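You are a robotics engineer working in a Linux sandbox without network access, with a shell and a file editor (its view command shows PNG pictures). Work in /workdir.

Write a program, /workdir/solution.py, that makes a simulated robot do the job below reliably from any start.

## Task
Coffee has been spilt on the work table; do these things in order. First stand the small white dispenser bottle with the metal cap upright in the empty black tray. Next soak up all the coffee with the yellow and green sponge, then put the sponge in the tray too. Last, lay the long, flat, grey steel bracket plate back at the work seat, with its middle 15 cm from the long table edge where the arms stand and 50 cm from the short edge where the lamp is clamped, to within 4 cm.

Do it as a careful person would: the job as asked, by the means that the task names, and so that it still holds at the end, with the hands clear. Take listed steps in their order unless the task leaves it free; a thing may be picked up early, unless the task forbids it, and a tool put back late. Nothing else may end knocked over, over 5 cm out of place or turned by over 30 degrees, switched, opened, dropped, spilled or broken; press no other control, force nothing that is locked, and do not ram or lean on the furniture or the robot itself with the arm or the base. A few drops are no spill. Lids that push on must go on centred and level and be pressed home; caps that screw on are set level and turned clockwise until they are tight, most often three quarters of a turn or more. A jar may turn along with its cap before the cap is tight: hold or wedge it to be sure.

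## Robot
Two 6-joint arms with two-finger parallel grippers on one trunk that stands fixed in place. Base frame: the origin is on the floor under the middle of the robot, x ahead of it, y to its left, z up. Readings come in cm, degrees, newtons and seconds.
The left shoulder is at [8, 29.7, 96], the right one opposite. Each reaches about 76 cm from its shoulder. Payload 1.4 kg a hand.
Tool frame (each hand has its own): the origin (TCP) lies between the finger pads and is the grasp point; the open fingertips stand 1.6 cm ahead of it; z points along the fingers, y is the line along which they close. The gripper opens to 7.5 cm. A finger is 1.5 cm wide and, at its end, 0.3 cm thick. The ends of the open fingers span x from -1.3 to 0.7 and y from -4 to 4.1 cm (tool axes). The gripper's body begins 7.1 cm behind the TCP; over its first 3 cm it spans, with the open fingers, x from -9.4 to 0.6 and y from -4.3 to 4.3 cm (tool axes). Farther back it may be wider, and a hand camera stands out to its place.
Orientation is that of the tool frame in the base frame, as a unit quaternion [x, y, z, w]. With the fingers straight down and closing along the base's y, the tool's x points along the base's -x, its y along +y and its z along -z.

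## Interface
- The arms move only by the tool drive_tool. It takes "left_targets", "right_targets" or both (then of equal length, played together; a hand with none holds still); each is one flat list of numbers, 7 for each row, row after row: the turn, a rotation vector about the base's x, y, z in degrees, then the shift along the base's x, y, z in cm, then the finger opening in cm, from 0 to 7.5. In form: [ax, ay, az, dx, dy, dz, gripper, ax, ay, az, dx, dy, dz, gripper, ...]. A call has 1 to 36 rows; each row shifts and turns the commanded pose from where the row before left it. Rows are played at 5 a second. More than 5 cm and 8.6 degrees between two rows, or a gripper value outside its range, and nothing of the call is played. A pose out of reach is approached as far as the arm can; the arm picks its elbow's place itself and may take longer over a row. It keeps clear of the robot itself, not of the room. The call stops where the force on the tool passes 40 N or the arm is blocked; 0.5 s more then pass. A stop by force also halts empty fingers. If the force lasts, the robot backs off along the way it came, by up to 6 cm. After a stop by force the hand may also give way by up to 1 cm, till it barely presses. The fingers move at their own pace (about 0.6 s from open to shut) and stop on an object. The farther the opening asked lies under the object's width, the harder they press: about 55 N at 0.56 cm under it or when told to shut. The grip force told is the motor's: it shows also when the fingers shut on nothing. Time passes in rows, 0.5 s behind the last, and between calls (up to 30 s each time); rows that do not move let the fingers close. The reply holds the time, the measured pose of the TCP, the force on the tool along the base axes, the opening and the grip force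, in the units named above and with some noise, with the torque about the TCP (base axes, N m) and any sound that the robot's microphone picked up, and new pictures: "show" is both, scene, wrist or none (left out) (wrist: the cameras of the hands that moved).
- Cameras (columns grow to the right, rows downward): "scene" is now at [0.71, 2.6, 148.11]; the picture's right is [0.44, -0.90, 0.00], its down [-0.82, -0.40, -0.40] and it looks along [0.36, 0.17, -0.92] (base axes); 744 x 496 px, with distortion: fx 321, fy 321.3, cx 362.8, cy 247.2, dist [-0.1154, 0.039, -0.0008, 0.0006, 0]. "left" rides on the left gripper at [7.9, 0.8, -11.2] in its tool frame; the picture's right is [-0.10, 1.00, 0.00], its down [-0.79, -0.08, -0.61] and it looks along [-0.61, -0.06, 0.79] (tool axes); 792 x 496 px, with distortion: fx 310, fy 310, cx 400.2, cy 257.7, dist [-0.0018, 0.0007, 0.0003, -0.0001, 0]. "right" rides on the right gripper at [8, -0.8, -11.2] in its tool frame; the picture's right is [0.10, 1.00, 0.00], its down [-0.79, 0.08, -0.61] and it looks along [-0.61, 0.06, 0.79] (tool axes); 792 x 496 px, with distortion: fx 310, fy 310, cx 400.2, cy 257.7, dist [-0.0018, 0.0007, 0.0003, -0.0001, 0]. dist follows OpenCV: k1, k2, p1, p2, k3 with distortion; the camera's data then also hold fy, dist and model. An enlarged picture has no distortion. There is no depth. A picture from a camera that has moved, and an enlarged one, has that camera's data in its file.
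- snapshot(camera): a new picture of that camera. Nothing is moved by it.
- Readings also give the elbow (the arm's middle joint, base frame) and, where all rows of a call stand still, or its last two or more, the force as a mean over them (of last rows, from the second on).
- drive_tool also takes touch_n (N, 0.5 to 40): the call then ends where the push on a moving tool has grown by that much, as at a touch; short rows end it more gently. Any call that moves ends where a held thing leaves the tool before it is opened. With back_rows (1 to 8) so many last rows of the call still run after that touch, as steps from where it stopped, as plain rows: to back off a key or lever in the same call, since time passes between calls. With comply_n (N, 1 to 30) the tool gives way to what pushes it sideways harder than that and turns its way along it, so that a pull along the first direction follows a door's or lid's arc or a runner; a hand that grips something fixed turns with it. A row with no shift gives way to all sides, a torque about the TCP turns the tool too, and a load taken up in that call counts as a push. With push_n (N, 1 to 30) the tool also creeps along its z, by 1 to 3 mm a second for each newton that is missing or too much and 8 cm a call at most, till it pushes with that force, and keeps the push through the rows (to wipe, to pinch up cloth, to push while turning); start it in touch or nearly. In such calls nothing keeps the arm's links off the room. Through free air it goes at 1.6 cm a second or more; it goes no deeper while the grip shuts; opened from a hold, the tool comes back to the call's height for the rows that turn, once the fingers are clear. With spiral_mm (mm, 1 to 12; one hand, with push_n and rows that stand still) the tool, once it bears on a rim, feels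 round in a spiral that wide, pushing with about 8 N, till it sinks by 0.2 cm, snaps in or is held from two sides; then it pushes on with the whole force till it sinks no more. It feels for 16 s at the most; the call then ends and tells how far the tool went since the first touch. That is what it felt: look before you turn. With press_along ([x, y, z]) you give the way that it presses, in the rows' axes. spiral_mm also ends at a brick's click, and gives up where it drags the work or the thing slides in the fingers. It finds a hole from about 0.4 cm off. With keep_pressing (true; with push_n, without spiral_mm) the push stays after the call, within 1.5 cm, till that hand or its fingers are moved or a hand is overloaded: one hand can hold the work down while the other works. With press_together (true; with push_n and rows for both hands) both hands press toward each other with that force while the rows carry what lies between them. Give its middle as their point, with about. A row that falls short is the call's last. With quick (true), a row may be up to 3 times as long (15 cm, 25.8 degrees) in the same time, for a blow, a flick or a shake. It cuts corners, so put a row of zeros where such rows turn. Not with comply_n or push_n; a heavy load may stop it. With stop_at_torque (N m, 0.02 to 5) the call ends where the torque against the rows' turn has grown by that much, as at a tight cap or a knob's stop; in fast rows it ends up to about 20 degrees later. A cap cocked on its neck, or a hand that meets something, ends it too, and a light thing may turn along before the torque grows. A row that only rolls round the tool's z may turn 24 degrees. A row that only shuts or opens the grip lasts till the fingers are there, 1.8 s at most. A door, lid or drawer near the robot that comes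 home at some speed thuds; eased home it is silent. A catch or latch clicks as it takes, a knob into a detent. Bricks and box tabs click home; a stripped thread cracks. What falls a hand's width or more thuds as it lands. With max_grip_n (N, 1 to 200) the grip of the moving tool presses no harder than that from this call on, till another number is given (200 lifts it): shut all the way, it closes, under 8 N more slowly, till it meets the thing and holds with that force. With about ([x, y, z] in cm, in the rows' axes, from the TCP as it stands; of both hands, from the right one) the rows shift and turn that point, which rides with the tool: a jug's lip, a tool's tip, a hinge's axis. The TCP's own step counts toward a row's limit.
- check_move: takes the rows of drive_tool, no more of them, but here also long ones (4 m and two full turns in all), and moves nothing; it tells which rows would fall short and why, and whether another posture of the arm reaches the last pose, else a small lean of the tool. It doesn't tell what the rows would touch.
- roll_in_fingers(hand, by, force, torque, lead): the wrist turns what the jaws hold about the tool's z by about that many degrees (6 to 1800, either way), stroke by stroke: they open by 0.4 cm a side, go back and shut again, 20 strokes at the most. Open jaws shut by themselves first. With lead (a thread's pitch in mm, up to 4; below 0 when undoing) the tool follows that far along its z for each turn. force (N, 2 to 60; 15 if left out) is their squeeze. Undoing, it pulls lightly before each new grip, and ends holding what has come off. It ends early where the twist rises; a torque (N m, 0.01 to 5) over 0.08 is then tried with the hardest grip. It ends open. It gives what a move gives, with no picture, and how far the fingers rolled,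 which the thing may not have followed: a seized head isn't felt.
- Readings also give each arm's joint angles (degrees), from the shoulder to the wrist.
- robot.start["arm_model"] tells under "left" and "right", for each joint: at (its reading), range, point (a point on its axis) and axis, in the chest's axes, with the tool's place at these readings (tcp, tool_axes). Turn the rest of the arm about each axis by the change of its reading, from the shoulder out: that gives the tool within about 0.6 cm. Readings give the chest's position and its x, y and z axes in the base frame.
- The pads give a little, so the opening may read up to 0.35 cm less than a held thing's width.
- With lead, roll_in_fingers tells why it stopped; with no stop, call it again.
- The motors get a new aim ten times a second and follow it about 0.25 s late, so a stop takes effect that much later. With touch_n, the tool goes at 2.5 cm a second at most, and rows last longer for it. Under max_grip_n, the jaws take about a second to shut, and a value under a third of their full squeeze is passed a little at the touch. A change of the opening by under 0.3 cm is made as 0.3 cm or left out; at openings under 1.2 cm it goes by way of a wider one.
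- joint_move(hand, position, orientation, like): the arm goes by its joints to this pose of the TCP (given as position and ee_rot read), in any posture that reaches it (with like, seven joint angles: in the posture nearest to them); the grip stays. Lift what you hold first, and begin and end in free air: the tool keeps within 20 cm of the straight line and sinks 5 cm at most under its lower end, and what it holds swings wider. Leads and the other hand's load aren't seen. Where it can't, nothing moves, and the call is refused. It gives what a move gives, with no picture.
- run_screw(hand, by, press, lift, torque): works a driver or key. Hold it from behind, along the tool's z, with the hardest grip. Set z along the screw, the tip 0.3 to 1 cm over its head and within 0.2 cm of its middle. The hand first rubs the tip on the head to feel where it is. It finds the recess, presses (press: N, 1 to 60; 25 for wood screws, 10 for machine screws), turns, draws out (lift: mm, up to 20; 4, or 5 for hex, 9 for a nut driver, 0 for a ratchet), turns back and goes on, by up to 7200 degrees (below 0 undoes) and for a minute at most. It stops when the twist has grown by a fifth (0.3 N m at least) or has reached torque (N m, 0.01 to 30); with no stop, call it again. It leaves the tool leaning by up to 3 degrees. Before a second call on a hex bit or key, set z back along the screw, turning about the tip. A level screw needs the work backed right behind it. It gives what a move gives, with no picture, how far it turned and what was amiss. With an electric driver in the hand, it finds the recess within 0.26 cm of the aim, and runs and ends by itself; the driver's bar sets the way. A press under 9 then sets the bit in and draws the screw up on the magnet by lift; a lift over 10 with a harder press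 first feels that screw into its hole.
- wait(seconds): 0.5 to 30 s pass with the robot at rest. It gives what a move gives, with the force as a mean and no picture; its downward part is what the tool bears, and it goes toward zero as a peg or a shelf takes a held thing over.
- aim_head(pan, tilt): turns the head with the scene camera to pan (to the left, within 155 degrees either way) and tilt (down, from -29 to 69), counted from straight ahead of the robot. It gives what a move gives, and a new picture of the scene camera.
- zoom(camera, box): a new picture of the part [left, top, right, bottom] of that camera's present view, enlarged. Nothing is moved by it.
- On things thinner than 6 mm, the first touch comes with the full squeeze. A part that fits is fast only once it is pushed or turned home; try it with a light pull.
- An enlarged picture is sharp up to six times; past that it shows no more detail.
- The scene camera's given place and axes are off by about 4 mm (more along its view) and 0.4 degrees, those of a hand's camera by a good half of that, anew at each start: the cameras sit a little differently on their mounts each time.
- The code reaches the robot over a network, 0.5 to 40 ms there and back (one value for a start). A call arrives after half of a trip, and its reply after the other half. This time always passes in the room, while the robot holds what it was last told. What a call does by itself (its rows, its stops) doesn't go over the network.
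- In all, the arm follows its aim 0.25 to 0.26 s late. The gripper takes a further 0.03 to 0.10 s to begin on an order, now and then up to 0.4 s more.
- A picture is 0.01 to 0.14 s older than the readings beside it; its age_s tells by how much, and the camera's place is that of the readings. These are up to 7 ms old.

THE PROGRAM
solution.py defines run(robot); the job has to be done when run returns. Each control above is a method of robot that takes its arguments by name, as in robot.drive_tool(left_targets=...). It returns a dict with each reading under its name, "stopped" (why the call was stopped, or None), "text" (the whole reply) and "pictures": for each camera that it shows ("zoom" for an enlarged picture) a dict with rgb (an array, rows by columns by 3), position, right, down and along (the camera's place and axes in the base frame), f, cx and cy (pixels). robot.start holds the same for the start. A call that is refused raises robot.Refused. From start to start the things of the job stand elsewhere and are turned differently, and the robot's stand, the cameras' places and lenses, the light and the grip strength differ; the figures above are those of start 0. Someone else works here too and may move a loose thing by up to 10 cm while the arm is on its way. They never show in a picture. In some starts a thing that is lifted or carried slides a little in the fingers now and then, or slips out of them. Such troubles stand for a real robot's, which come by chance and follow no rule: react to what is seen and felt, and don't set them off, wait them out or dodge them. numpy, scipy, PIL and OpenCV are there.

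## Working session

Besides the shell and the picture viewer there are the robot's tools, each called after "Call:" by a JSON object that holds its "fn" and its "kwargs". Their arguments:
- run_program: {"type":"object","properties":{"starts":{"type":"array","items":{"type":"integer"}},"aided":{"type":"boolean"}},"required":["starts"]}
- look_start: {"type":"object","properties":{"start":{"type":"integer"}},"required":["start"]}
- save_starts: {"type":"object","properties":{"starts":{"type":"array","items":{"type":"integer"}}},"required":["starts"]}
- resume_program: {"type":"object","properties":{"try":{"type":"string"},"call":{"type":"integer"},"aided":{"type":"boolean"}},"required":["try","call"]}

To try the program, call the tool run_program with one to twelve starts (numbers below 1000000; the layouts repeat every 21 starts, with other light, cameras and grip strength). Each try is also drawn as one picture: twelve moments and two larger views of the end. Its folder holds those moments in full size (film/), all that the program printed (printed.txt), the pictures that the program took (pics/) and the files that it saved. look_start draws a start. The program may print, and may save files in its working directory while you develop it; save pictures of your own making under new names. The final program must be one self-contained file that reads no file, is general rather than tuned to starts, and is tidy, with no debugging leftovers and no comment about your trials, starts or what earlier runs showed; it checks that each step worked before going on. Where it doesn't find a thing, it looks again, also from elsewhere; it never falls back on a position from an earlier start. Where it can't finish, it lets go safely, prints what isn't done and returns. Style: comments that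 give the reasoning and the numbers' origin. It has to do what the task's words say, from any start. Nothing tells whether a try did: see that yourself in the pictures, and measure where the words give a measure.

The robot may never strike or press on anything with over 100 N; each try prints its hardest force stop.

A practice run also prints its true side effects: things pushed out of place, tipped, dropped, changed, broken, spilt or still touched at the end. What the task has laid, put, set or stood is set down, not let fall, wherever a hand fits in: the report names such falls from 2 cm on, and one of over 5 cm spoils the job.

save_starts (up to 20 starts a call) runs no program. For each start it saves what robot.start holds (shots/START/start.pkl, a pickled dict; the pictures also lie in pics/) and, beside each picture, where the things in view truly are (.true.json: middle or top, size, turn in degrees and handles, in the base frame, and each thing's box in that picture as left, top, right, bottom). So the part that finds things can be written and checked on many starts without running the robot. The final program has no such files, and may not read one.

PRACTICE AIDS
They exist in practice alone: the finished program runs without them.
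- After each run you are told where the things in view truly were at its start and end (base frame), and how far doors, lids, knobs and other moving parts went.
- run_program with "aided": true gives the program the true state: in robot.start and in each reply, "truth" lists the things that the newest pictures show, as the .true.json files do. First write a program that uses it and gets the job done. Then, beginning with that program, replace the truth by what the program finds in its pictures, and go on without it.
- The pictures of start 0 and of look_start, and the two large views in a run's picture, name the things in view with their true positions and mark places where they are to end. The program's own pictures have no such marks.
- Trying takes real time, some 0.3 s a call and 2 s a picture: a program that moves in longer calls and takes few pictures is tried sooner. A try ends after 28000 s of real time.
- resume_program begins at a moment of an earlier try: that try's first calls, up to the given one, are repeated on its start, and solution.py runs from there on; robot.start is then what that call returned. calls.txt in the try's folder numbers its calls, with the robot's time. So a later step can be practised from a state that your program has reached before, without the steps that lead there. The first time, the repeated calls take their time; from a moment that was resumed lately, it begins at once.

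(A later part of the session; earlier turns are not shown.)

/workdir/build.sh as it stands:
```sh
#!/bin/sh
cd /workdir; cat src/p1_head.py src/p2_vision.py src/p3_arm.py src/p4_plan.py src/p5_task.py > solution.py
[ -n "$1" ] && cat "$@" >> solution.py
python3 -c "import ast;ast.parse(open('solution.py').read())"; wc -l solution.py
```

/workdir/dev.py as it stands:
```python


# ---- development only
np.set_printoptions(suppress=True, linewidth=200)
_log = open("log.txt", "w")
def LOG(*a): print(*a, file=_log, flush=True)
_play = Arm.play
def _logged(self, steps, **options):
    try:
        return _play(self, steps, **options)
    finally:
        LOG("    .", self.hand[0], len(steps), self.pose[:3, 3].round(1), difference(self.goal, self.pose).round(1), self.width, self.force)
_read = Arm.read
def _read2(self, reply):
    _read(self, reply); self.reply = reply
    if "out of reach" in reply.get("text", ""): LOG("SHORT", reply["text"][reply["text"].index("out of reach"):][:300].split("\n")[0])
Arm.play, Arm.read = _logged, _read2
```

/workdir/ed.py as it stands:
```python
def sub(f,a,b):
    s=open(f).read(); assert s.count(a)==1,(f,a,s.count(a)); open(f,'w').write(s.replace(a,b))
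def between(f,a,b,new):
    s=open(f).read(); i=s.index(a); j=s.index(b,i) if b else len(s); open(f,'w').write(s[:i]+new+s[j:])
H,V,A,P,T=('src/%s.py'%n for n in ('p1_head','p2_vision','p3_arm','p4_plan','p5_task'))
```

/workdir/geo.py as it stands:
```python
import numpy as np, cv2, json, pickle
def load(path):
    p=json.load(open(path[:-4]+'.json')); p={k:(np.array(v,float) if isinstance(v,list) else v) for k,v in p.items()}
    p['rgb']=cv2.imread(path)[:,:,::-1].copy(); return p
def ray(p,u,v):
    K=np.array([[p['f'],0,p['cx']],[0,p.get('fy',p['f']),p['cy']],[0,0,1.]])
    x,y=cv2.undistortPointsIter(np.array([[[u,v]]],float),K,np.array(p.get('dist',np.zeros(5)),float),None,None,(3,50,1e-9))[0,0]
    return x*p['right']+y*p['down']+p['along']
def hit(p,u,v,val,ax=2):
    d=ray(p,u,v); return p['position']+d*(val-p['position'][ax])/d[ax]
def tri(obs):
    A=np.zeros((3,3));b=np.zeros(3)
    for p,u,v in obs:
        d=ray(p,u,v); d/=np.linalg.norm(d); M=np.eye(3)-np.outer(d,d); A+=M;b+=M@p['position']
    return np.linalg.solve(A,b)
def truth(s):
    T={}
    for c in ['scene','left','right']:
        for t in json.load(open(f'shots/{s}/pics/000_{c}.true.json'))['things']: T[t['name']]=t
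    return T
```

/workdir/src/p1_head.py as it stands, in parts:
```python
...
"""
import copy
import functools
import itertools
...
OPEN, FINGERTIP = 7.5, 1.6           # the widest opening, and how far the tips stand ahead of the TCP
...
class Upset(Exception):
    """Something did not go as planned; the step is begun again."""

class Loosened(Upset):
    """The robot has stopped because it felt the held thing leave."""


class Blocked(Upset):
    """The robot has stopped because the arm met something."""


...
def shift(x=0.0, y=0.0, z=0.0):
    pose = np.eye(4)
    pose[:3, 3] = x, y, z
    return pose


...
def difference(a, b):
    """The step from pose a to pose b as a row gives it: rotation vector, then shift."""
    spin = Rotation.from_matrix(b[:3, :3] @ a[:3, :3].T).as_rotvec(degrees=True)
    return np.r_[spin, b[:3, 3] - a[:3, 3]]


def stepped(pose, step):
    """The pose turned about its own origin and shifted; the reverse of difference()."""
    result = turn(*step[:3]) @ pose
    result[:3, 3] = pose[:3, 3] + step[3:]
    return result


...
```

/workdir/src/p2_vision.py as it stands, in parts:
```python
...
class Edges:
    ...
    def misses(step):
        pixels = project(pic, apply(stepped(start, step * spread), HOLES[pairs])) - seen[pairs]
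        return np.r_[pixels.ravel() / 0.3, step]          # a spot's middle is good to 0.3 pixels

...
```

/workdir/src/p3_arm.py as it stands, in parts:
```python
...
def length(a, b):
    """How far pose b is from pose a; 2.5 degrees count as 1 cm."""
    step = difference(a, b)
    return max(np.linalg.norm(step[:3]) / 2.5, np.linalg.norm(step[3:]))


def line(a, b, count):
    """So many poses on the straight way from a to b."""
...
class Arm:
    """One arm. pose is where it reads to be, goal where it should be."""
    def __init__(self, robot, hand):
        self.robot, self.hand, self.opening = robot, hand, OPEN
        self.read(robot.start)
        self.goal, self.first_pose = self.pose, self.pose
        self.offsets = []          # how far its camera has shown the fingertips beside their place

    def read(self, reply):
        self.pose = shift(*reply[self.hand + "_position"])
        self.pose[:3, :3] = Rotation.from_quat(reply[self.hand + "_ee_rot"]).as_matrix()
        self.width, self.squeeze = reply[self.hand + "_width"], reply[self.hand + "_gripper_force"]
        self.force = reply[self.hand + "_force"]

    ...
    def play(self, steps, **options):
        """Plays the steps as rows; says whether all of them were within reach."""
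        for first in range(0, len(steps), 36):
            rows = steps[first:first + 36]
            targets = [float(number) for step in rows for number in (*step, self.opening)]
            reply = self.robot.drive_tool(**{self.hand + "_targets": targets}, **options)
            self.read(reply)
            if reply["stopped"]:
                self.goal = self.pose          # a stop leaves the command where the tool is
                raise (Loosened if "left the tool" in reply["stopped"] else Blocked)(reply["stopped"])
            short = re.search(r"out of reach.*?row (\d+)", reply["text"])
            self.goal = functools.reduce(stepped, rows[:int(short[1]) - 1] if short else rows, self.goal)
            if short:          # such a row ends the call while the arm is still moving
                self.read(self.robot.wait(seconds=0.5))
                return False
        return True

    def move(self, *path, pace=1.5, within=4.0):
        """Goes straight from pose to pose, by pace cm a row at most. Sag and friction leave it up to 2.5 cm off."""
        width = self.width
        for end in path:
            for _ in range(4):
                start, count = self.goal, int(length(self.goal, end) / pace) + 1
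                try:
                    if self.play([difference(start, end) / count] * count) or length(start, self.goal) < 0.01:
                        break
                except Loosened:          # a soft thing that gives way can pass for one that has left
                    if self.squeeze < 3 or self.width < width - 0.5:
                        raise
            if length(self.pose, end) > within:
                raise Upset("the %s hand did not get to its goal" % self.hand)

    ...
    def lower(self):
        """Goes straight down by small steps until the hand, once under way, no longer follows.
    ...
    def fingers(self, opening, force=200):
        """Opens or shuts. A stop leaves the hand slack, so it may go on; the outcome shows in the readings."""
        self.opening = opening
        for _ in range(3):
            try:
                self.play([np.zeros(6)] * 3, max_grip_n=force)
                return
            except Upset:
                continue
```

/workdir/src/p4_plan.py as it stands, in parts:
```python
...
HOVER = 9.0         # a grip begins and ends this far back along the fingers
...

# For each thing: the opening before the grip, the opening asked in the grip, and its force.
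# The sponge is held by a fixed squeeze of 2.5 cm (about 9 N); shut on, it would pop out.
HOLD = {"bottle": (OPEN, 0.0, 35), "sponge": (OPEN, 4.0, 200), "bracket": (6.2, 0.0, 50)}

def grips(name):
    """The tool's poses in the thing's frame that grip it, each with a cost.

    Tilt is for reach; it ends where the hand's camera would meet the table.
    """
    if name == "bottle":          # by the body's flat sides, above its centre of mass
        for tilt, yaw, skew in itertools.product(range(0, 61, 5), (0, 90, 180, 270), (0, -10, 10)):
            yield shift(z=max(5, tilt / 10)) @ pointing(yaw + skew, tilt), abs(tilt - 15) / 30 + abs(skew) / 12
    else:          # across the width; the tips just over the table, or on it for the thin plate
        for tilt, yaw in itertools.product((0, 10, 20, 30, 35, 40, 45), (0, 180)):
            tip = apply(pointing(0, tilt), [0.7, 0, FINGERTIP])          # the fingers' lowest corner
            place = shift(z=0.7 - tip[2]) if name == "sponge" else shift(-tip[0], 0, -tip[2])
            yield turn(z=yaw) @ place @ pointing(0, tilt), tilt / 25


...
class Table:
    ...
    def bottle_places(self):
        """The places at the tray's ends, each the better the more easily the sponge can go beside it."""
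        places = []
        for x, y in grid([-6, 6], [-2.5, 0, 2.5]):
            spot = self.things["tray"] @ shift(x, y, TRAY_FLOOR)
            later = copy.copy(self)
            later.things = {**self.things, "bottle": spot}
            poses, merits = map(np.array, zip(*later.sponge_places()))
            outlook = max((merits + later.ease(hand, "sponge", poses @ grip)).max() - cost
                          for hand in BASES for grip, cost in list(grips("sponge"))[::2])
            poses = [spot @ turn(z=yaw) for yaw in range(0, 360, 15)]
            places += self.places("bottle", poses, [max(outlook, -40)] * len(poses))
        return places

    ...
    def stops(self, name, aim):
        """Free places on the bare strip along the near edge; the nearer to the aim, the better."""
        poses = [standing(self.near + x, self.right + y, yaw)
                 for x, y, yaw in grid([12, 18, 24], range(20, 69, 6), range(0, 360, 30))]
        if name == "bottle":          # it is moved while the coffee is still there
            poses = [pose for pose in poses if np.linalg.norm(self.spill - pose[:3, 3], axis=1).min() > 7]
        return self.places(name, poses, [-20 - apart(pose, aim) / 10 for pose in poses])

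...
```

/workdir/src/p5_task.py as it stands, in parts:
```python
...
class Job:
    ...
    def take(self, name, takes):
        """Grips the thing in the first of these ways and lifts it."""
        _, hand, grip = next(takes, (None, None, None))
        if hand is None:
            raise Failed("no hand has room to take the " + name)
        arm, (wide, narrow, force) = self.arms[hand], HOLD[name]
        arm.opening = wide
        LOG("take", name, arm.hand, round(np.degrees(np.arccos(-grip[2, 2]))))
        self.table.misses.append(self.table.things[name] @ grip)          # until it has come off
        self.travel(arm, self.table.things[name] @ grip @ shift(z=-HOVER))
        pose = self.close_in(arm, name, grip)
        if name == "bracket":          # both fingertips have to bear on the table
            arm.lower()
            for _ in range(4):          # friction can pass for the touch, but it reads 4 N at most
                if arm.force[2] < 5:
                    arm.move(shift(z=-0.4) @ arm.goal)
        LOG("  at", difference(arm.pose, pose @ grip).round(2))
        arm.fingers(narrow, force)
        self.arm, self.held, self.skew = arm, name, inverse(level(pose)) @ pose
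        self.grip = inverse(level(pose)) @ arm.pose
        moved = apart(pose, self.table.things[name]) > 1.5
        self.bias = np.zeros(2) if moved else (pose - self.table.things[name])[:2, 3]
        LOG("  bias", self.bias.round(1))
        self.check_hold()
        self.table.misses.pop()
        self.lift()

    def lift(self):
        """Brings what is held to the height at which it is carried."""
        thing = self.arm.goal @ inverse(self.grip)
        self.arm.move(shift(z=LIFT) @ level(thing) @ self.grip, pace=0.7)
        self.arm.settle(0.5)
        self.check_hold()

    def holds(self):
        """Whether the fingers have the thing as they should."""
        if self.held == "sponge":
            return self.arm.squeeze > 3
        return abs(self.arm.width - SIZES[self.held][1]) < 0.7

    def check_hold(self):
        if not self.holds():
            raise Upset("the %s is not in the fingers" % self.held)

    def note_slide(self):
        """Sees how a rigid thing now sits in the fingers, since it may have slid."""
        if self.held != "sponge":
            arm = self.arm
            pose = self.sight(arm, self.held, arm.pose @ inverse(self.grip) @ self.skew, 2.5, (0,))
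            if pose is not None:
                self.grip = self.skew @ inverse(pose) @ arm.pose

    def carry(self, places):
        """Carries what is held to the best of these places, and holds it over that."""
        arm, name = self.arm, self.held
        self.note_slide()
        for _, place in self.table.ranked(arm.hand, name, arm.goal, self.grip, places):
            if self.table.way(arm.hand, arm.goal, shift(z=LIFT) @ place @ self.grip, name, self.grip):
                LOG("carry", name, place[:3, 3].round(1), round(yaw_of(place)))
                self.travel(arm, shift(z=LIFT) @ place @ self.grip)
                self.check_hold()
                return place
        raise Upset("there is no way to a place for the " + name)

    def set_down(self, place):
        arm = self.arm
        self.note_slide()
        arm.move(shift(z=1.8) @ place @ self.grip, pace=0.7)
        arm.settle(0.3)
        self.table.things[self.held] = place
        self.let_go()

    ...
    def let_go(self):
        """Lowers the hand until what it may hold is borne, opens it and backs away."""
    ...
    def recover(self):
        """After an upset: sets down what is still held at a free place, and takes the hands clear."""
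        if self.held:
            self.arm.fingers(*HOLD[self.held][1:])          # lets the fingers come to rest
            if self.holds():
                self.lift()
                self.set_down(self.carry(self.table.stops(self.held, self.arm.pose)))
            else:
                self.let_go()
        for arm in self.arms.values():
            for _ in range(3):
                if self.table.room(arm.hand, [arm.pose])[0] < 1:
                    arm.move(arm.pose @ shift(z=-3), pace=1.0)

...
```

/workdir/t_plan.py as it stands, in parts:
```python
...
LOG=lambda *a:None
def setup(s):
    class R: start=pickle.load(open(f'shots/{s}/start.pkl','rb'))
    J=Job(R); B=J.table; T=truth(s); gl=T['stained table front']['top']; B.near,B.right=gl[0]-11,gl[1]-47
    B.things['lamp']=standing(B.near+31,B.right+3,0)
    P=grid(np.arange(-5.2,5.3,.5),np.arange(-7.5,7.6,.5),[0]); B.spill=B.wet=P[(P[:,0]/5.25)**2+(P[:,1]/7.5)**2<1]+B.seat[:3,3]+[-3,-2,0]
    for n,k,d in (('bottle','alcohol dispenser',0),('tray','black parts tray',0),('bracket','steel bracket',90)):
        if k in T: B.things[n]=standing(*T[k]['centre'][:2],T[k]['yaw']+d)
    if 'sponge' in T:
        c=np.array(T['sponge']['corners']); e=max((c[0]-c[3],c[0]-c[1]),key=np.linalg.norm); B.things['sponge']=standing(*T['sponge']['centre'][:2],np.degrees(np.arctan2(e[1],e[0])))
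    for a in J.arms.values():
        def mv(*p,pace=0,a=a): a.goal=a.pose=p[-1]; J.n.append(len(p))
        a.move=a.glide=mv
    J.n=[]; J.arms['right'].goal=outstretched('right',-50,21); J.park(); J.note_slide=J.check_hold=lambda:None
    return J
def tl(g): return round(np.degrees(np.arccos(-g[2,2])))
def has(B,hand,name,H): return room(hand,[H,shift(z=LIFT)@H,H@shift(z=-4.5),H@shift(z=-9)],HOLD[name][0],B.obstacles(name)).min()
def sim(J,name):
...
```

```bash
cd /workdir && python3 - <<'E'
from ed import *
between(H,'class Loosened(Upset):','class Blocked(Upset):','')
sub(H,'import copy\n','import collections\nimport copy\n')
sub(A,'''        self.offsets = [] ''','''        self.hold = None           # how it holds its load, if it has one
        self.offsets = [] ''')
sub(A,'''        """Plays the steps as rows; says whether all of them were within reach."""''','''        """Plays the steps as rows; says whether it came to the last."""''')
sub(A,'''                raise (Loosened if "left the tool" in reply["stopped"] else Blocked)(reply["stopped"])
''','''                if "left the tool" in reply["stopped"]:
                    return False          # a soft thing that gives way can pass for that; holds() tells
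                raise Blocked(reply["stopped"])
''')
between(A,'''    def move(self, *path''','''            if length(self.pose, end) > within:''','''    def holds(self):
        return self.squeeze > 3 and self.hold.least < self.width < self.hold.most

    def move(self, *path, pace=1.5, within=4.0):
        """Goes straight from pose to pose, by pace cm a row at most. Sag and friction leave it up to 2.5 cm off."""
        for end in path:
            for _ in range(4):
                start, count = self.goal, int(length(self.goal, end) / pace) + 1
                done = self.play([difference(start, end) / count] * count)
                if self.hold and not self.holds():
                    raise Upset("the %s hand has lost its hold" % self.hand)
                if done or length(start, self.goal) < 0.01:
                    break
''')
sub(A,'''            try:
                self.play([np.zeros(6)] * 3, max_grip_n=force)
                return
            except Upset:
                continue''','''            with contextlib.suppress(Blocked):
                if self.play([np.zeros(6)] * 3, max_grip_n=force):
                    return''')
sub(H,'import copy\n','import contextlib\nimport copy\n')
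between(P,'# For each thing: the opening before','''

def grips(name)''','''# For each thing: the opening before the grip, the opening asked in the grip, its force, and the
# openings between which it is well held (the bottle's cap, 5.1 wide, lies outside them).
# The sponge is held by a fixed squeeze of 2.5 cm (about 9 N); shut on, it would pop out.
Hold = collections.namedtuple("Hold", "wide narrow force least most")
HOLD = {"bottle": Hold(OPEN, 0.0, 35, 5.25, 6.3),
        "sponge": Hold(OPEN, 4.0, 200, 3.5, 4.7),
        "bracket": Hold(6.2, 0.0, 50, 3.2, 4.4)}
''')
sub(P,'HOLD[name][0]','HOLD[name].wide')
sub(T,'''        arm, (wide, narrow, force) = self.arms[hand], HOLD[name]
        arm.opening = wide
''','''        arm, hold = self.arms[hand], HOLD[name]
        arm.opening = hold.wide
''')
sub(T,'''        arm.fingers(narrow, force)
''','''        arm.fingers(hold.narrow, hold.force)
        arm.hold = hold
''')
sub(T,'''        self.check_hold()
        self.table.misses.pop()
        self.lift()
''','''        if not arm.holds():
            raise Upset("the %s is not in the fingers" % name)
        self.table.misses.pop()
        self.lift()
''')
between(T,'''        self.check_hold()

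    def holds(self):''','''    def note_slide''','\n')
sub(T,'''                self.check_hold()
                return place''','''                return place''')
sub(T,'''                self.check_hold()
                # The sponge''','''                # The sponge''')
between(T,'''        arm, name = self.arm, self.held
        if arm.squeeze > 3 and''','''        for arm in self.arms.values():''','''        arm, wide = self.arm, HOLD[self.held].wide
        arm.hold = None
        if arm.width > 0.1:          # empty fingers stay shut, lest they knock over what they have lost
            if arm.squeeze > 1.5:
                arm.lower()
                LOG("  lowered", round(arm.pose[2, 3] - self.grip[2, 3], 2))
            arm.fingers(wide)
        self.arm = self.held = self.grip = None
        arm.move(arm.pose @ shift(z=-HOVER), pace=1.0)
        arm.opening = wide

    def recover(self):
        """After an upset: sets down what is still held at a free place, and takes the hands clear."""
        if self.held:
            hold = self.arm.hold = HOLD[self.held]
            self.arm.fingers(hold.narrow, hold.force)          # lets the fingers come to rest
            if self.arm.holds():
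                self.lift()
                self.set_down(self.carry(self.table.stops(self.held, self.arm.pose)))
            else:
                self.let_go()
''')
s=open('t_plan.py').read(); open('t_plan.py','w').write(s.replace('J.note_slide=J.check_hold=','J.note_slide='))
E
grep -n "check_hold\|Loosened\|self.holds" src/*.py; cat > slip.py <<'E'


# ---- development only: fault injection (opens the fingers for a moment in the middle of a carry)
_done = set(); _glide = Arm.glide
def _slipping(self, *path):
    key = self.hold
    if key not in _done and length(self.goal, path[-1]) > 8:
        _done.add(key); frac = np.random.default_rng(int(abs(self.first_pose[0, 3]) * 1000) + len(_done)).uniform(0.2, 0.9)
        _glide(self, line(self.goal, path[0], 11)[int(frac * 10)])
        LOG("INJECT", self.pose[:3, 3].round(1))
        d = difference(self.goal, path[0]); d = d / max(length(self.goal, path[0]), 1) * 0.8
        r = self.robot.drive_tool(**{self.hand + "_targets": [*map(float, d), min(self.width + (3.3 if key.narrow else 0.6), 7.5)] * 2})
        self.goal = stepped(self.goal, 2 * d)
    _glide(self, *path)
Arm.glide = _slipping
E
./build.sh dev.py slip.py
```

```text
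src/p3_arm.py:204:                if self.hold and not self.holds():
1448 solution.py
```

Call:
{"fn": "run_program", "kwargs": {"starts": [155,160,149], "aided": true}}

```text
start 155: the program ran to its end; ended at 169 s after 156 calls; force stops 0; side effects: alcohol tipped; parts tray was pushed out of place; picture: runs/020_start155/film.png
truly, at the start (base frame, cm): alcohol dispenser middle [55.7, -11.8, 79.6], turned 86.0 degrees; parts tray top [50.4, 10.8, 75.4], turned 103.0 degrees; sponge middle [41.2, 32.9, 76.6]; steel bracket middle [28.8, -14.4, 75.1], turned -31.0 degrees; stained table front top [30.0, 12.0, 75.0], turned -90.0 degrees; pliers middle [34.9, 42.8, 75.8], turned -178.0 degrees; black parts tray middle [50.4, 10.8, 76.1], turned 103.0 degrees; lamp switch middle [47.5, -28.6, 78.2], turned to 12.0 degrees (shut -12.0, open 12.0); keyboard flat lead middle [36.7, 54.6, 77.7], turned to -0.1 degrees (shut -25.0, open 150.0); keyboard flat lead end middle [42.0, 56.4, 78.3], turned to -0.0 degrees (shut -25.0, open 150.0); insulating tape middle [70.0, 23.6, 75.9], turned -90.0 degrees; small screwdriver middle [61.1, 55.5, 76.7], turned 84.0 degrees; torch middle [72.0, 11.6, 77.2], turned -90.0 degrees; tweezers arm middle [57.0, 60.4, 76.1], turned to -0.0 degrees (shut 0.0, open 3.0); steel tweezers middle [57.0, 59.9, 75.6], turned -94.0 degrees; steel pry tool middle [50.4, 65.6, 75.4], turned -92.0 degrees
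truly, at the end (base frame, cm): alcohol dispenser middle [40.2, -12.2, 78.2], turned 164.0 degrees; parts tray top [36.1, -8.0, 75.4], turned 111.0 degrees; sponge middle [41.2, 32.9, 76.6]; steel bracket middle [24.4, -17.5, 75.1], turned -12.0 degrees; stained table front top [30.0, 12.0, 75.0], turned -90.0 degrees; keyboard flat lead middle [36.7, 54.6, 77.7], turned to -0.1 degrees (shut -25.0, open 150.0); keyboard flat lead end middle [42.0, 56.4, 78.3], turned to -0.0 degrees (shut -25.0, open 150.0); big flat screwdriver middle [36.3, 71.0, 77.0], turned 65.0 degrees; laptop top case middle [37.1, 69.0, 75.6], turned -90.0 degrees; new laptop keyboard middle [40.2, 69.3, 75.6], turned -90.0 degrees; silicone repair mat middle [45.7, 68.3, 75.4], turned -90.0 degrees; steel pry tool middle [50.4, 65.6, 75.4], turned -92.0 degrees; pliers middle [34.9, 42.8, 75.8], turned -178.0 degrees; black plastic strip middle [52.2, 71.8, 75.7], turned -106.0 degrees; plastic chip middle [54.5, 66.6, 75.3], turned -82.0 degrees; tweezers arm middle [57.0, 60.4, 76.1], turned to -0.0 degrees (shut 0.0, open 3.0)
truly, parts that move: lamp switch turns from -12 (shut) to 12 (open) degrees: 12 at the start, 12 to 12 on the way, 12 at the end; keyboard flat lead turns from -25 (shut) to 150 (open) degrees: -0.1 at the start, -0.1 to -0.1 on the way, -0.1 at the end; keyboard flat lead end turns from -25 (shut) to 150 (open) degrees: -0 at the start, -0 to -0 on the way, -0 at the end; tweezers arm turns from 0 (shut) to 3 (open) degrees: -0 at the start, -0 to -0 on the way, -0 at the end
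Beginning the step again: the bottle is no longer where it was
Beginning the step again: stopped in row 3 (right hand): the arm was blocked; the commanded pose is now the measured one
Beginning the step again: stopped in row 4 (right hand): the arm was blocked; the commanded pose is now the measured one
Beginning the step again: stopped in row 1 (right hand): the arm was blocked; the commanded pose is now the measured one
Beginning the step again: stopped in row 1 (right hand): the arm was blocked; the commanded pose is now the measured one
Beginning the step again: the right hand did not get to its goal
Beginning the step again: the right hand did not get to its goal
Beginning the step again: the right hand did not get to its goal
While letting go: the right hand did not get to its goal
Stopped: it went wrong too often. Not done: standing the bottle in the tray; soaking up the coffee; putting the sponge in the tray; laying the bracket at the work seat; checking that all has stayed in place.

start 160: the program ran to its end; ended at 495 s after 434 calls; force stops 0; side effects: none; picture: runs/020_start160/film.png
truly, at the start (base frame, cm): alcohol dispenser middle [47.5, -6.4, 79.6], turned -119.0 degrees; parts tray top [49.7, 12.6, 75.4], turned 92.0 degrees; sponge middle [57.4, 32.4, 76.6]; steel bracket middle [28.3, -3.2, 75.1], turned 107.0 degrees; stained table front top [30.0, 12.0, 75.0], turned -90.0 degrees; lamp switch middle [47.5, -28.6, 78.2], turned to 12.0 degrees (shut -12.0, open 12.0); black parts tray middle [49.7, 12.6, 76.1], turned 92.0 degrees; pliers middle [34.9, 42.8, 75.8], turned -178.0 degrees; keyboard flat lead middle [36.7, 54.6, 77.7], turned to -0.1 degrees (shut -25.0, open 150.0)
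truly, at the end (base frame, cm): alcohol dispenser middle [50.6, 8.4, 80.0], turned -176.0 degrees; parts tray top [49.5, 13.9, 75.4], turned 90.0 degrees; sponge middle [50.3, 19.1, 77.0]; steel bracket middle [34.0, 15.7, 75.1], turned 160.0 degrees; stained table front top [30.0, 12.0, 75.0], turned -90.0 degrees; keyboard flat lead middle [36.7, 54.6, 77.7], turned to -0.1 degrees (shut -25.0, open 150.0); keyboard flat lead end middle [42.0, 56.4, 78.3], turned to -0.0 degrees (shut -25.0, open 150.0); big flat screwdriver middle [36.3, 71.0, 77.0], turned 65.0 degrees; laptop top case middle [37.1, 69.0, 75.6], turned -90.0 degrees; new laptop keyboard middle [40.2, 69.3, 75.6], turned -90.0 degrees; silicone repair mat middle [45.7, 68.3, 75.4], turned -90.0 degrees; steel pry tool middle [50.4, 65.6, 75.4], turned -92.0 degrees; pliers middle [34.9, 42.8, 75.8], turned -178.0 degrees; black plastic strip middle [52.2, 71.8, 75.7], turned -106.0 degrees; tweezers arm middle [57.0, 60.4, 76.1], turned to -0.0 degrees (shut 0.0, open 3.0); steel tweezers middle [57.0, 59.9, 75.6], turned -94.0 degrees
truly, parts that move: lamp switch turns from -12 (shut) to 12 (open) degrees: 12 at the start, 12 to 12 on the way, 12 at the end; keyboard flat lead turns from -25 (shut) to 150 (open) degrees: -0.1 at the start, -0.1 to -0.1 on the way, -0.1 at the end; keyboard flat lead end turns from -25 (shut) to 150 (open) degrees: -0 at the start, -0 to -0 on the way, -0 at the end; tweezers arm turns from 0 (shut) to 3 (open) degrees: -0 at the start, -0 to -0 on the way, -0 at the end
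Beginning the step again: the left hand has lost its hold
Beginning the step again: the left hand has lost its hold
Beginning the step again: the bracket is no longer where it was
Beginning the step again: the left hand has lost its hold
The job is done.

start 149: the program ran to its end; ended at 464 s after 430 calls; force stops 0; side effects: none; picture: runs/020_start149/film.png
truly, at the start (base frame, cm): alcohol dispenser middle [55.2, -21.6, 79.6], turned -63.0 degrees; parts tray top [52.6, -1.6, 75.4], turned 180.0 degrees; sponge middle [51.4, 20.8, 76.6]; steel bracket middle [34.1, -16.6, 75.1], turned 104.0 degrees; stained table front top [30.0, 12.0, 75.0], turned -90.0 degrees; black parts tray middle [52.6, -1.6, 76.1], turned 180.0 degrees; pliers middle [34.9, 42.8, 75.8], turned -178.0 degrees; lamp switch middle [47.5, -28.6, 78.2], turned to 12.0 degrees (shut -12.0, open 12.0); insulating tape middle [75.3, 17.0, 75.9], turned -90.0 degrees
truly, at the end (base frame, cm): alcohol dispenser middle [60.2, -2.0, 80.0], turned 2.0 degrees; parts tray top [52.6, -1.6, 75.4], turned 180.0 degrees; sponge middle [50.8, -1.3, 77.0]; steel bracket middle [35.2, 14.5, 75.1], turned 112.0 degrees; stained table front top [30.0, 12.0, 75.0], turned -90.0 degrees; keyboard flat lead middle [36.7, 54.6, 77.7], turned to -0.1 degrees (shut -25.0, open 150.0); keyboard flat lead end middle [42.0, 56.4, 78.3], turned to -0.0 degrees (shut -25.0, open 150.0); big flat screwdriver middle [36.3, 71.0, 77.0], turned 65.0 degrees; laptop top case middle [37.1, 69.0, 75.6], turned -90.0 degrees; new laptop keyboard middle [40.2, 69.3, 75.6], turned -90.0 degrees; silicone repair mat middle [45.7, 68.3, 75.4], turned -90.0 degrees; steel pry tool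 middle [50.4, 65.6, 75.4], turned -92.0 degrees; pliers middle [34.9, 42.8, 75.8], turned -178.0 degrees; black plastic strip middle [52.2, 71.8, 75.7], turned -106.0 degrees; tweezers arm middle [57.0, 60.4, 76.1], turned to -0.0 degrees (shut 0.0, open 3.0); steel tweezers middle [57.0, 59.9, 75.6], turned -94.0 degrees
truly, parts that move: lamp switch turns from -12 (shut) to 12 (open) degrees: 12 at the start, 12 to 12 on the way, 12 at the end; tweezers arm turns from 0 (shut) to 3 (open) degrees: -0 at the start, -0 to -0 on the way, -0 at the end; keyboard flat lead end turns from -25 (shut) to 150 (open) degrees: -0 at the start, -0 to -0 on the way, -0 at the end; keyboard flat lead turns from -25 (shut) to 150 (open) degrees: -0.1 at the start, -0.1 to -0.1 on the way, -0.1 at the end
Beginning the step again: the right hand has lost its hold
Beginning the step again: the left hand has lost its hold
Beginning the step again: the right hand has lost its hold
The job is done.
```

```bash
cd /workdir && sed -n '/take bottle/,$p' runs/020_start155/log.txt | cut -c1-125 | sed 's/  */ /g' | grep -v "fit \|found [ts]" | head -135
```

```text
take bottle right 40
 . r 4 [ 26.3 -39. 95. ] [ 0.1 -0. 0.2 -0.2 0.1 -0. ] 7.5 [-3.9, 0.9, -1.4]
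 . r 1 [ 26.4 -39. 95. ] [ 0.1 -0. 0.2 -0.1 0.1 -0. ] 7.5 [-3.2, 0.9, -0.7]
 . r 13 [ 50.3 -11.8 86.9] [ 0.3 0.8 -0.4 -0.2 -0.3 0. ] 7.5 [-5.6, -2.3, 1.3]
 . r 1 [ 50.3 -11.8 87. ] [ 0.3 0.8 -0.4 -0.2 -0.3 0.1] 7.5 [-4.1, -2.2, 0.3]
 sight 0.02 [-2.6 4.9 -0.3 5.9 -1.9 -0.7]
UPSET the bottle is no longer where it was
 . r 13 [ 26.3 -39. 94.8] [-0.4 0.2 -0.1 -0.2 0.1 -0.2] 7.5 [-2.1, 2.6, -1.5]
 . r 1 [ 26.3 -39. 94.8] [-0.4 0.2 -0.1 -0.2 0.1 -0.2] 7.5 [-1.7, 0.9, -1.1]
 . r 4 [ 19.4 -46. 95. ] [-0.5 0.3 -0.3 -0.1 0. 0. ] 7.5 [0.2, 1.0, -1.0]
found bottle [ 63. -13. 75.4] -4
found bracket [ 29.2 -14.2 75.3] 60
take bottle right 45
 . r 4 [ 26.2 -39.2 95. ] [-0.2 0.2 0.2 -0.3 -0.1 -0. ] 7.5 [-1.1, -0.9, -1.5]
 . r 11 [ 49.2 -19.6 86.3] [ 0.6 0.8 -0.3 -0.5 -0.1 -0. ] 7.5 [-5.8, -2.2, 0.3]
 . r 4 [ 56.7 -12.6 86.7] [ 0.2 -0.1 0.2 -0. -0.1 0.3] 7.5 [-5.9, -3.1, -1.2]
 . r 1 [ 56.7 -12.6 86.7] [ 0.2 -0.2 0.2 -0. -0.1 0.3] 7.5 [-4.6, -2.5, -0.1]
 sight 0.02 [-3.6 0.7 -0.5 -0.2 -0.7 -0.9]
 off 9.0 -0.37
 . r 4 [ 58.5 -12.8 83.6] [ 0.7 0.3 -0.2 -0.2 0. 0.2] 7.5 [-7.4, -3.6, 0.8]
 . r 1 [ 58.8 -12.8 83.6] [-0.2 -0.3 0.4 0.1 0.1 0.2] 7.5 [-6.2, -2.5, 1.6]
 . r 1 [ 58.9 -12.8 83.4] [-0.4 -0.2 0.1 0.1 0. -0. ] 7.5 [-4.7, -2.4, 1.0]
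 sight 0.01 [ 0.4 1.9 -2.7 -0.1 0.1 0.2]
 off 6.0 -0.0
 . r 2 [ 60.1 -12.6 82.8] [-0.4 -0.1 0.3 0.1 0.2 0.1] 7.5 [-10.5, -4.0, 0.7]
 . r 1 [ 60.2 -12.8 82.9] [-0.1 -0.3 -0.1 0.2 -0. 0.1] 7.5 [4.9, 3.4, 1.2]
 . r 1 [ 59.8 -12.9 82.4] [-0.3 0.3 -0.2 -0.1 -0.1 -0.3] 7.5 [2.1, 0.5, 1.1]
 . r 1 [ 59.8 -12.9 82.4] [-0.1 0.5 -0.1 -0.1 -0.1 -0.3] 7.5 [-4.4, -1.6, -0.2]
 . r 1 [ 59.9 -12.8 82.5] [ 0. 0.2 -0. -0.1 0. -0.2] 7.5 [-6.6, -3.1, -1.4]
 . r 1 [ 60. -12.9 82.6] [ 0. 0.2 -0. 0. -0.1 -0.1] 7.5 [-2.5, 0.6, -0.1]
 sight 0.02 [ 0.3 -0.3 1.2 0.4 -0.1 0.1]
 off 4.6 0.01
 . r 5 [ 63.4 -13.5 80.2] [ 0.2 -0.5 -0.5 0. 0. 0.8] 7.5 [-11.0, -3.2, 1.2]
 . r 2 [ 63.5 -13.4 79.5] [ 0.1 0. -0.1 0. 0.1 -0. ] 7.5 [-6.2, -2.9, 1.2]
 sight None [-0.6 -0.7 -0.7 -0.2 0.2 0.1]
 off 0.0 0.16
 at [-0.72 -0.7 -0.61 -0.32 0.2 0.1 ]
 . r 3 [ 63.6 -13.4 79.6] [ 0.3 -0.4 0.3 0.2 0.1 0.1] 5.57 [-2.6, 0.1, 1.1]
 bias [-0. -0.5]
 . r 7 [ 62.5 -13.8 80.6] [-1.4 3.6 0.2 -0.9 -0.3 -3.1] 5.57 [-2.1, 0.2, -3.2]
 . r 5 [ 63.4 -13.5 83.9] [ 0.2 0.4 0.4 -0. 0. 0.2] 5.57 [-3.8, -1.7, -2.5]
 sight None [-1.1 -1.9 -2. 0.4 -0.4 0.1]
carry bottle [50.2 4.5 75.4] 13
 . r 3 [ 61.7 -10.8 84.1] [ 0.3 -0.1 0.3 0.2 -0.1 0.3] 5.57 [10.3, 4.6, -2.5]
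 . r 3 [59.9 -8.1 84.1] [ 0.5 -0.2 0.1 0.4 -0.2 0.2] 5.57 [9.8, 5.5, -3.6]
 . r 3 [57.9 -5.4 84. ] [ 0.2 -0.2 0.1 0.3 -0.3 0.1] 5.57 [6.7, 3.5, -2.7]
 . r 3 [56. -2.7 84. ] [ 0.3 -0.1 -0. 0.4 -0.4 0. ] 5.57 [4.4, 3.0, -2.4]
INJECT [56. -2.7 84. ]
 . r 3 [54.5 0.7 85.2] [ 1. -2.4 -0.3 1.2 -0.3 1.2] 5.74 [5.1, 2.3, -1.1]
 . r 3 [53.4 2.7 85.3] [ 1.3 -3.5 -0.4 1.5 -0.4 1.3] 5.74 [0.2, -1.2, 2.5]
 . r 3 [51.3 4.8 84.1] [ 1.6 -1.7 0.1 0.8 -0.3 0. ] 5.74 [-0.3, -2.4, -0.3]
 tray [ 0.2 -0.3 -0.1 -0.5 -0.2 0.2]
 sight None False
 . r 4 [51.8 5.2 83.5] [ 2.6 -3.6 -0.2 1.4 0.1 1.8] 5.74 [1.9, 1.7, 3.5]
 . r 4 [51.8 5.5 83.4] [ 1.6 -3.7 -0.2 1.3 0.4 1.7] 5.71 [-6.1, -4.7, 6.1]
 . r 4 [51.7 5.6 83.4] [ 1. -3.4 -0.2 1.3 0.6 1.7] 5.71 [-0.8, -1.9, 8.0]
 . r 4 [51.7 5.7 83.3] [ 0.8 -3.1 -0.4 1.3 0.6 1.6] 5.71 [-2.9, -4.6, 11.6]
 . r 4 [51.7 5.8 83.2] [ 1.1 -3. -0.4 1.2 0.7 1.5] 5.71 [-1.5, -0.9, 12.4]
 . r 3 [51.7 5.8 83. ] [ 1.6 -3.2 0. 1.2 0.7 1.3] 5.71 [-0.2, -0.5, 16.2]
 . r 3 [52.3 5.8 83.2] [0. 0. 0. 0. 0. 0.] 5.71 [2.3, 1.3, 3.1]
UPSET stopped in row 3 (right hand): the arm was blocked; the commanded pose is now the measured one
 . r 3 [52.2 5.8 83.2] [ 0.2 0.1 0.1 -0. 0. 0. ] 5.71 [0.0, -0.3, -0.1]
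 . r 3 [51.8 6. 83.4] [ 0. 1.5 0.8 -0.8 0. -0.3] 5.71 [-6.2, -4.0, 0.1]
 . r 2 [52.2 6.1 83.5] [-0. 1.2 0.5 -0.4 0.2 -0.2] 5.71 [0.8, 2.9, -1.2]
 . r 1 [52.4 5.9 83.4] [-0.1 0.5 -0.1 -0.1 -0. -0.3] 5.71 [-2.2, 0.2, -0.9]
 sight None False
carry bottle [43.4 -9.1 75. ] 60
 . r 3 [51.4 3.7 83.3] [ 0.6 -0.8 -1. 0.4 0.2 -0.4] 5.71 [6.0, 6.8, -1.2]
 . r 3 [49.6 1.1 83.3] [ 0.3 0.3 -1. 0.2 0. -0.4] 5.68 [7.7, 6.6, -2.7]
 . r 3 [47.8 -1.6 83.2] [-0.5 1.1 -1.2 -0.1 -0.2 -0.5] 5.68 [4.9, 3.6, -3.1]
 . r 3 [46.1 -4.1 83.5] [-0.6 1.5 -1. -0.2 -0.3 -0.2] 5.68 [4.2, 2.7, -3.5]
 . r 3 [44.8 -6.4 84. ] [-0.4 1.2 -0.8 0.1 -0.2 0.3] 5.68 [3.5, 1.9, -1.3]
 . r 3 [43.3 -8.9 83.9] [-0. 1. -1.3 0.2 -0.3 0.2] 5.68 [3.9, 2.5, -3.6]
 sight None False
 . r 4 [43.8 -8.6 83.1] [ 1. -0.6 -1.1 0.6 -0. 1.8] 5.68 [0.6, 0.5, 2.9]
 . r 3 [44.3 -7.7 82.9] [ 3. -2.6 0.4 1.1 0.9 1.6] 5.66 [-1.0, -1.2, 6.8]
 . r 4 [44.5 -7.4 82.7] [ 3. -3.3 0.9 1.4 1.2 1.4] 5.66 [-3.7, -1.6, 8.7]
 . r 4 [44.6 -7.5 82.6] [ 2.7 -3.6 0.5 1.5 1.1 1.3] 5.66 [0.4, 0.9, 10.4]
 . r 4 [44.6 -7.5 82.4] [ 2.4 -3.2 0.4 1.4 1.1 1.1] 5.66 [-1.2, 1.1, 11.7]
 . r 3 [44.7 -7.5 82.3] [ 2.3 -3.1 0.3 1.6 1.1 1. ] 5.66 [0.6, 2.5, 15.0]
 . r 4 [45. -6.9 82.6] [0. 0. 0. 0. 0. 0.] 5.66 [-0.9, -0.9, 2.3]
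UPSET stopped in row 4 (right hand): the arm was blocked; the commanded pose is now the measured one
 . r 3 [45. -6.9 82.6] [-0.2 -0.1 -0.2 0. -0. 0. ] 5.66 [-1.0, 0.6, -0.2]
 . r 4 [44.4 -7.6 82.8] [-2.1 2. -0.7 -0.9 -1. -1. ] 5.66 [-6.0, -2.3, -1.0]
 . r 3 [45.1 -6.9 83.3] [-1.2 0.7 -0.2 -0.2 -0.3 -0.4] 5.66 [-1.4, -0.3, -0.5]
 . r 1 [45.3 -6.5 83.5] [ 0. 0.2 -0. 0. 0.1 -0.2] 5.66 [-0.7, -0.7, -0.7]
 sight None False
carry bottle [43.4 -9.1 75. ] 60
 . r 3 [43.1 -8.2 83.4] [-0. 0.5 0.2 -0. 0.4 -0.3] 5.66 [7.5, 3.3, -3.8]
 sight None False
 . r 4 [44. -7.9 82.6] [ 1.2 -1.9 0.1 0.9 0.7 1.3] 5.66 [-0.2, 0.3, 2.3]
 . r 3 [44. -7.8 82.6] [ 1.5 -2.6 0.4 0.9 0.7 1.3] 5.63 [-1.1, 0.1, 4.0]
 . r 3 [44.1 -7.9 82.5] [ 2.1 -2.9 1. 1. 0.7 1.2] 5.66 [-3.3, 0.2, 6.6]
 . r 3 [44.3 -7.7 82.4] [ 2.1 -2.7 1.1 1.1 0.9 1. ] 5.66 [-2.8, 0.0, 8.2]
 . r 3 [44.3 -7.7 82.3] [ 2. -2.8 0.7 1.2 0.9 1. ] 5.66 [0.3, 1.0, 9.7]
 . r 3 [44.3 -7.7 82. ] [ 1.9 -2.5 0.5 1.1 0.9 0.7] 5.66 [1.3, 2.2, 11.3]
 . r 3 [44.3 -7.8 82. ] [ 1.7 -2.7 0.5 1.1 0.8 0.7] 5.66 [-2.7, 1.9, 12.1]
 . r 1 [44.5 -7.4 82.3] [0. 0. 0. 0. 0. 0.] 5.66 [-1.5, -1.2, 4.7]
UPSET stopped in row 1 (right hand): the arm was blocked; the commanded pose is now the measured one
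 . r 3 [44.5 -7.4 82.3] [-0.1 0. -0.2 -0. -0. -0. ] 5.66 [-0.8, 0.7, 0.1]
 . r 3 [43.8 -8. 82.8] [-1.4 2.3 -0.5 -1. -0.8 -0.9] 5.66 [-4.2, -2.3, -1.7]
 . r 3 [44.8 -7.3 83.6] [-0.8 0.6 -0.4 -0. -0.1 -0.2] 5.66 [-5.0, -1.6, -1.7]
 sight None False
carry bottle [43.4 -9.1 75. ] 60
 . r 2 [43.2 -8.5 83.3] [-1. 0.9 -0. 0. 0.1 -0.4] 5.66 [5.8, 2.6, -3.0]
 sight None False
 . r 4 [43.8 -8.2 82.3] [-0. -1.2 -0. 0.6 0.3 1. ] 5.66 [0.6, 1.0, 1.9]
 . r 2 [43.8 -8.2 82.2] [ 0.8 -1.7 0.2 0.7 0.4 0.9] 5.63 [0.3, -0.3, 5.1]
 . r 2 [43.9 -8.1 82.1] [ 1.3 -2.4 0.2 0.8 0.5 0.8] 5.63 [1.5, 1.1, 3.6]
 . r 2 [44.1 -8. 82. ] [ 1.4 -2.3 0.4 0.9 0.6 0.6] 5.63 [-3.4, 0.6, 4.4]
 . r 2 [44. -8. 81.9] [ 1.2 -2.2 0.8 0.9 0.6 0.6] 5.63 [-1.0, 1.0, 4.7]
 . r 2 [43.9 -8.1 81.8] [ 1.1 -1.9 0.6 0.8 0.5 0.5] 5.63 [-1.5, 0.5, 6.2]
 . r 2 [44. -8.2 81.8] [ 0.9 -1.8 0.4 0.8 0.4 0.5] 5.63 [1.3, 3.2, 7.2]
 . r 1 [43.8 -8.2 81.7] [ 0.8 -1.6 0.4 0.7 0.4 0.8] 5.63 [2.1, 2.3, 7.6]
 . r 1 [43.8 -8.2 81.7] [ 0.8 -1.6 0.2 0.7 0.4 1.2] 5.63 [2.2, 2.7, 9.1]
 . r 1 [44.2 -7.8 82.1] [0. 0. 0. 0. 0. 0.] 5.63 [-0.3, 0.7, 0.4]
UPSET stopped in row 1 (right hand): the arm was blocked; the commanded pose is now the measured one
 . r 3 [44.1 -7.9 81.9] [-0.3 0.5 -0. -0.2 -0.1 -0.1] 5.63 [-0.2, 0.0, 0.7]
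 . r 3 [43.2 -8.5 82.4] [-2. 3. -0.6 -1.2 -0.8 -1.3] 5.63 [-5.6, -3.0, -2.3]
 . r 3 [44.4 -8. 83.3] [-0.9 1.1 -0.7 -0. -0.3 -0.4] 5.63 [-1.8, -0.3, -0.7]
 . r 1 [44.8 -7.6 83.7] [ 0.2 -0.1 -0. 0.3 0.1 -0. ] 5.63 [5.3, 2.0, -2.5]
 sight None False
carry bottle [43.4 -9.1 75. ] 60
 . r 2 [43.3 -8.3 83.9] [ 0.2 -0.1 0.4 0.1 0.3 0.2] 5.63 [3.8, 2.1, -2.8]
 sight None False
 . r 4 [43.5 -8.2 82.3] [ 0.9 -1.3 0.3 0.3 0.3 1. ] 5.63 [0.3, -0.1, 0.2]
 . r 2 [43.5 -8.3 82. ] [ 0.9 -1.3 0.3 0.3 0.3 0.7] 5.63 [-6.1, -2.7, 1.8]
 . r 2 [43.6 -8.1 81.9] [ 1. -1.5 0.4 0.5 0.5 0.6] 5.6 [-3.9, -2.3, 1.1]
 . r 2 [43.7 -8.2 81.8] [ 0.9 -1.4 0.3 0.6 0.4 0.5] 5.6 [-1.1, 0.1, 4.4]
 . r 2 [43.7 -8.2 81.8] [ 0.7 -1.2 0.3 0.6 0.4 0.5] 5.6 [0.4, 1.3, 3.8]
 . r 2 [43.7 -8.2 81.7] [ 0.8 -1.6 0.2 0.6 0.4 0.4] 5.6 [2.0, 2.2, 5.1]
 . r 2 [43.7 -8.3 81.7] [ 0.8 -1.3 0.4 0.5 0.3 0.4] 5.6 [-1.4, 1.4, 4.8]
 . r 1 [43.7 -8.3 81.7] [ 0.6 -1.3 0.3 0.5 0.3 0.8] 5.6 [-0.5, 2.8, 5.9]
 . r 1 [43.7 -8.4 81.7] [ 0.6 -1.3 0. 0.5 0.2 1.2] 5.6 [1.0, 0.9, 6.1]
 . r 1 [43.6 -8.4 81.6] [ 0.4 -1.1 0.3 0.4 0.2 1.5] 5.6 [-0.5, 1.4, 7.8]
```

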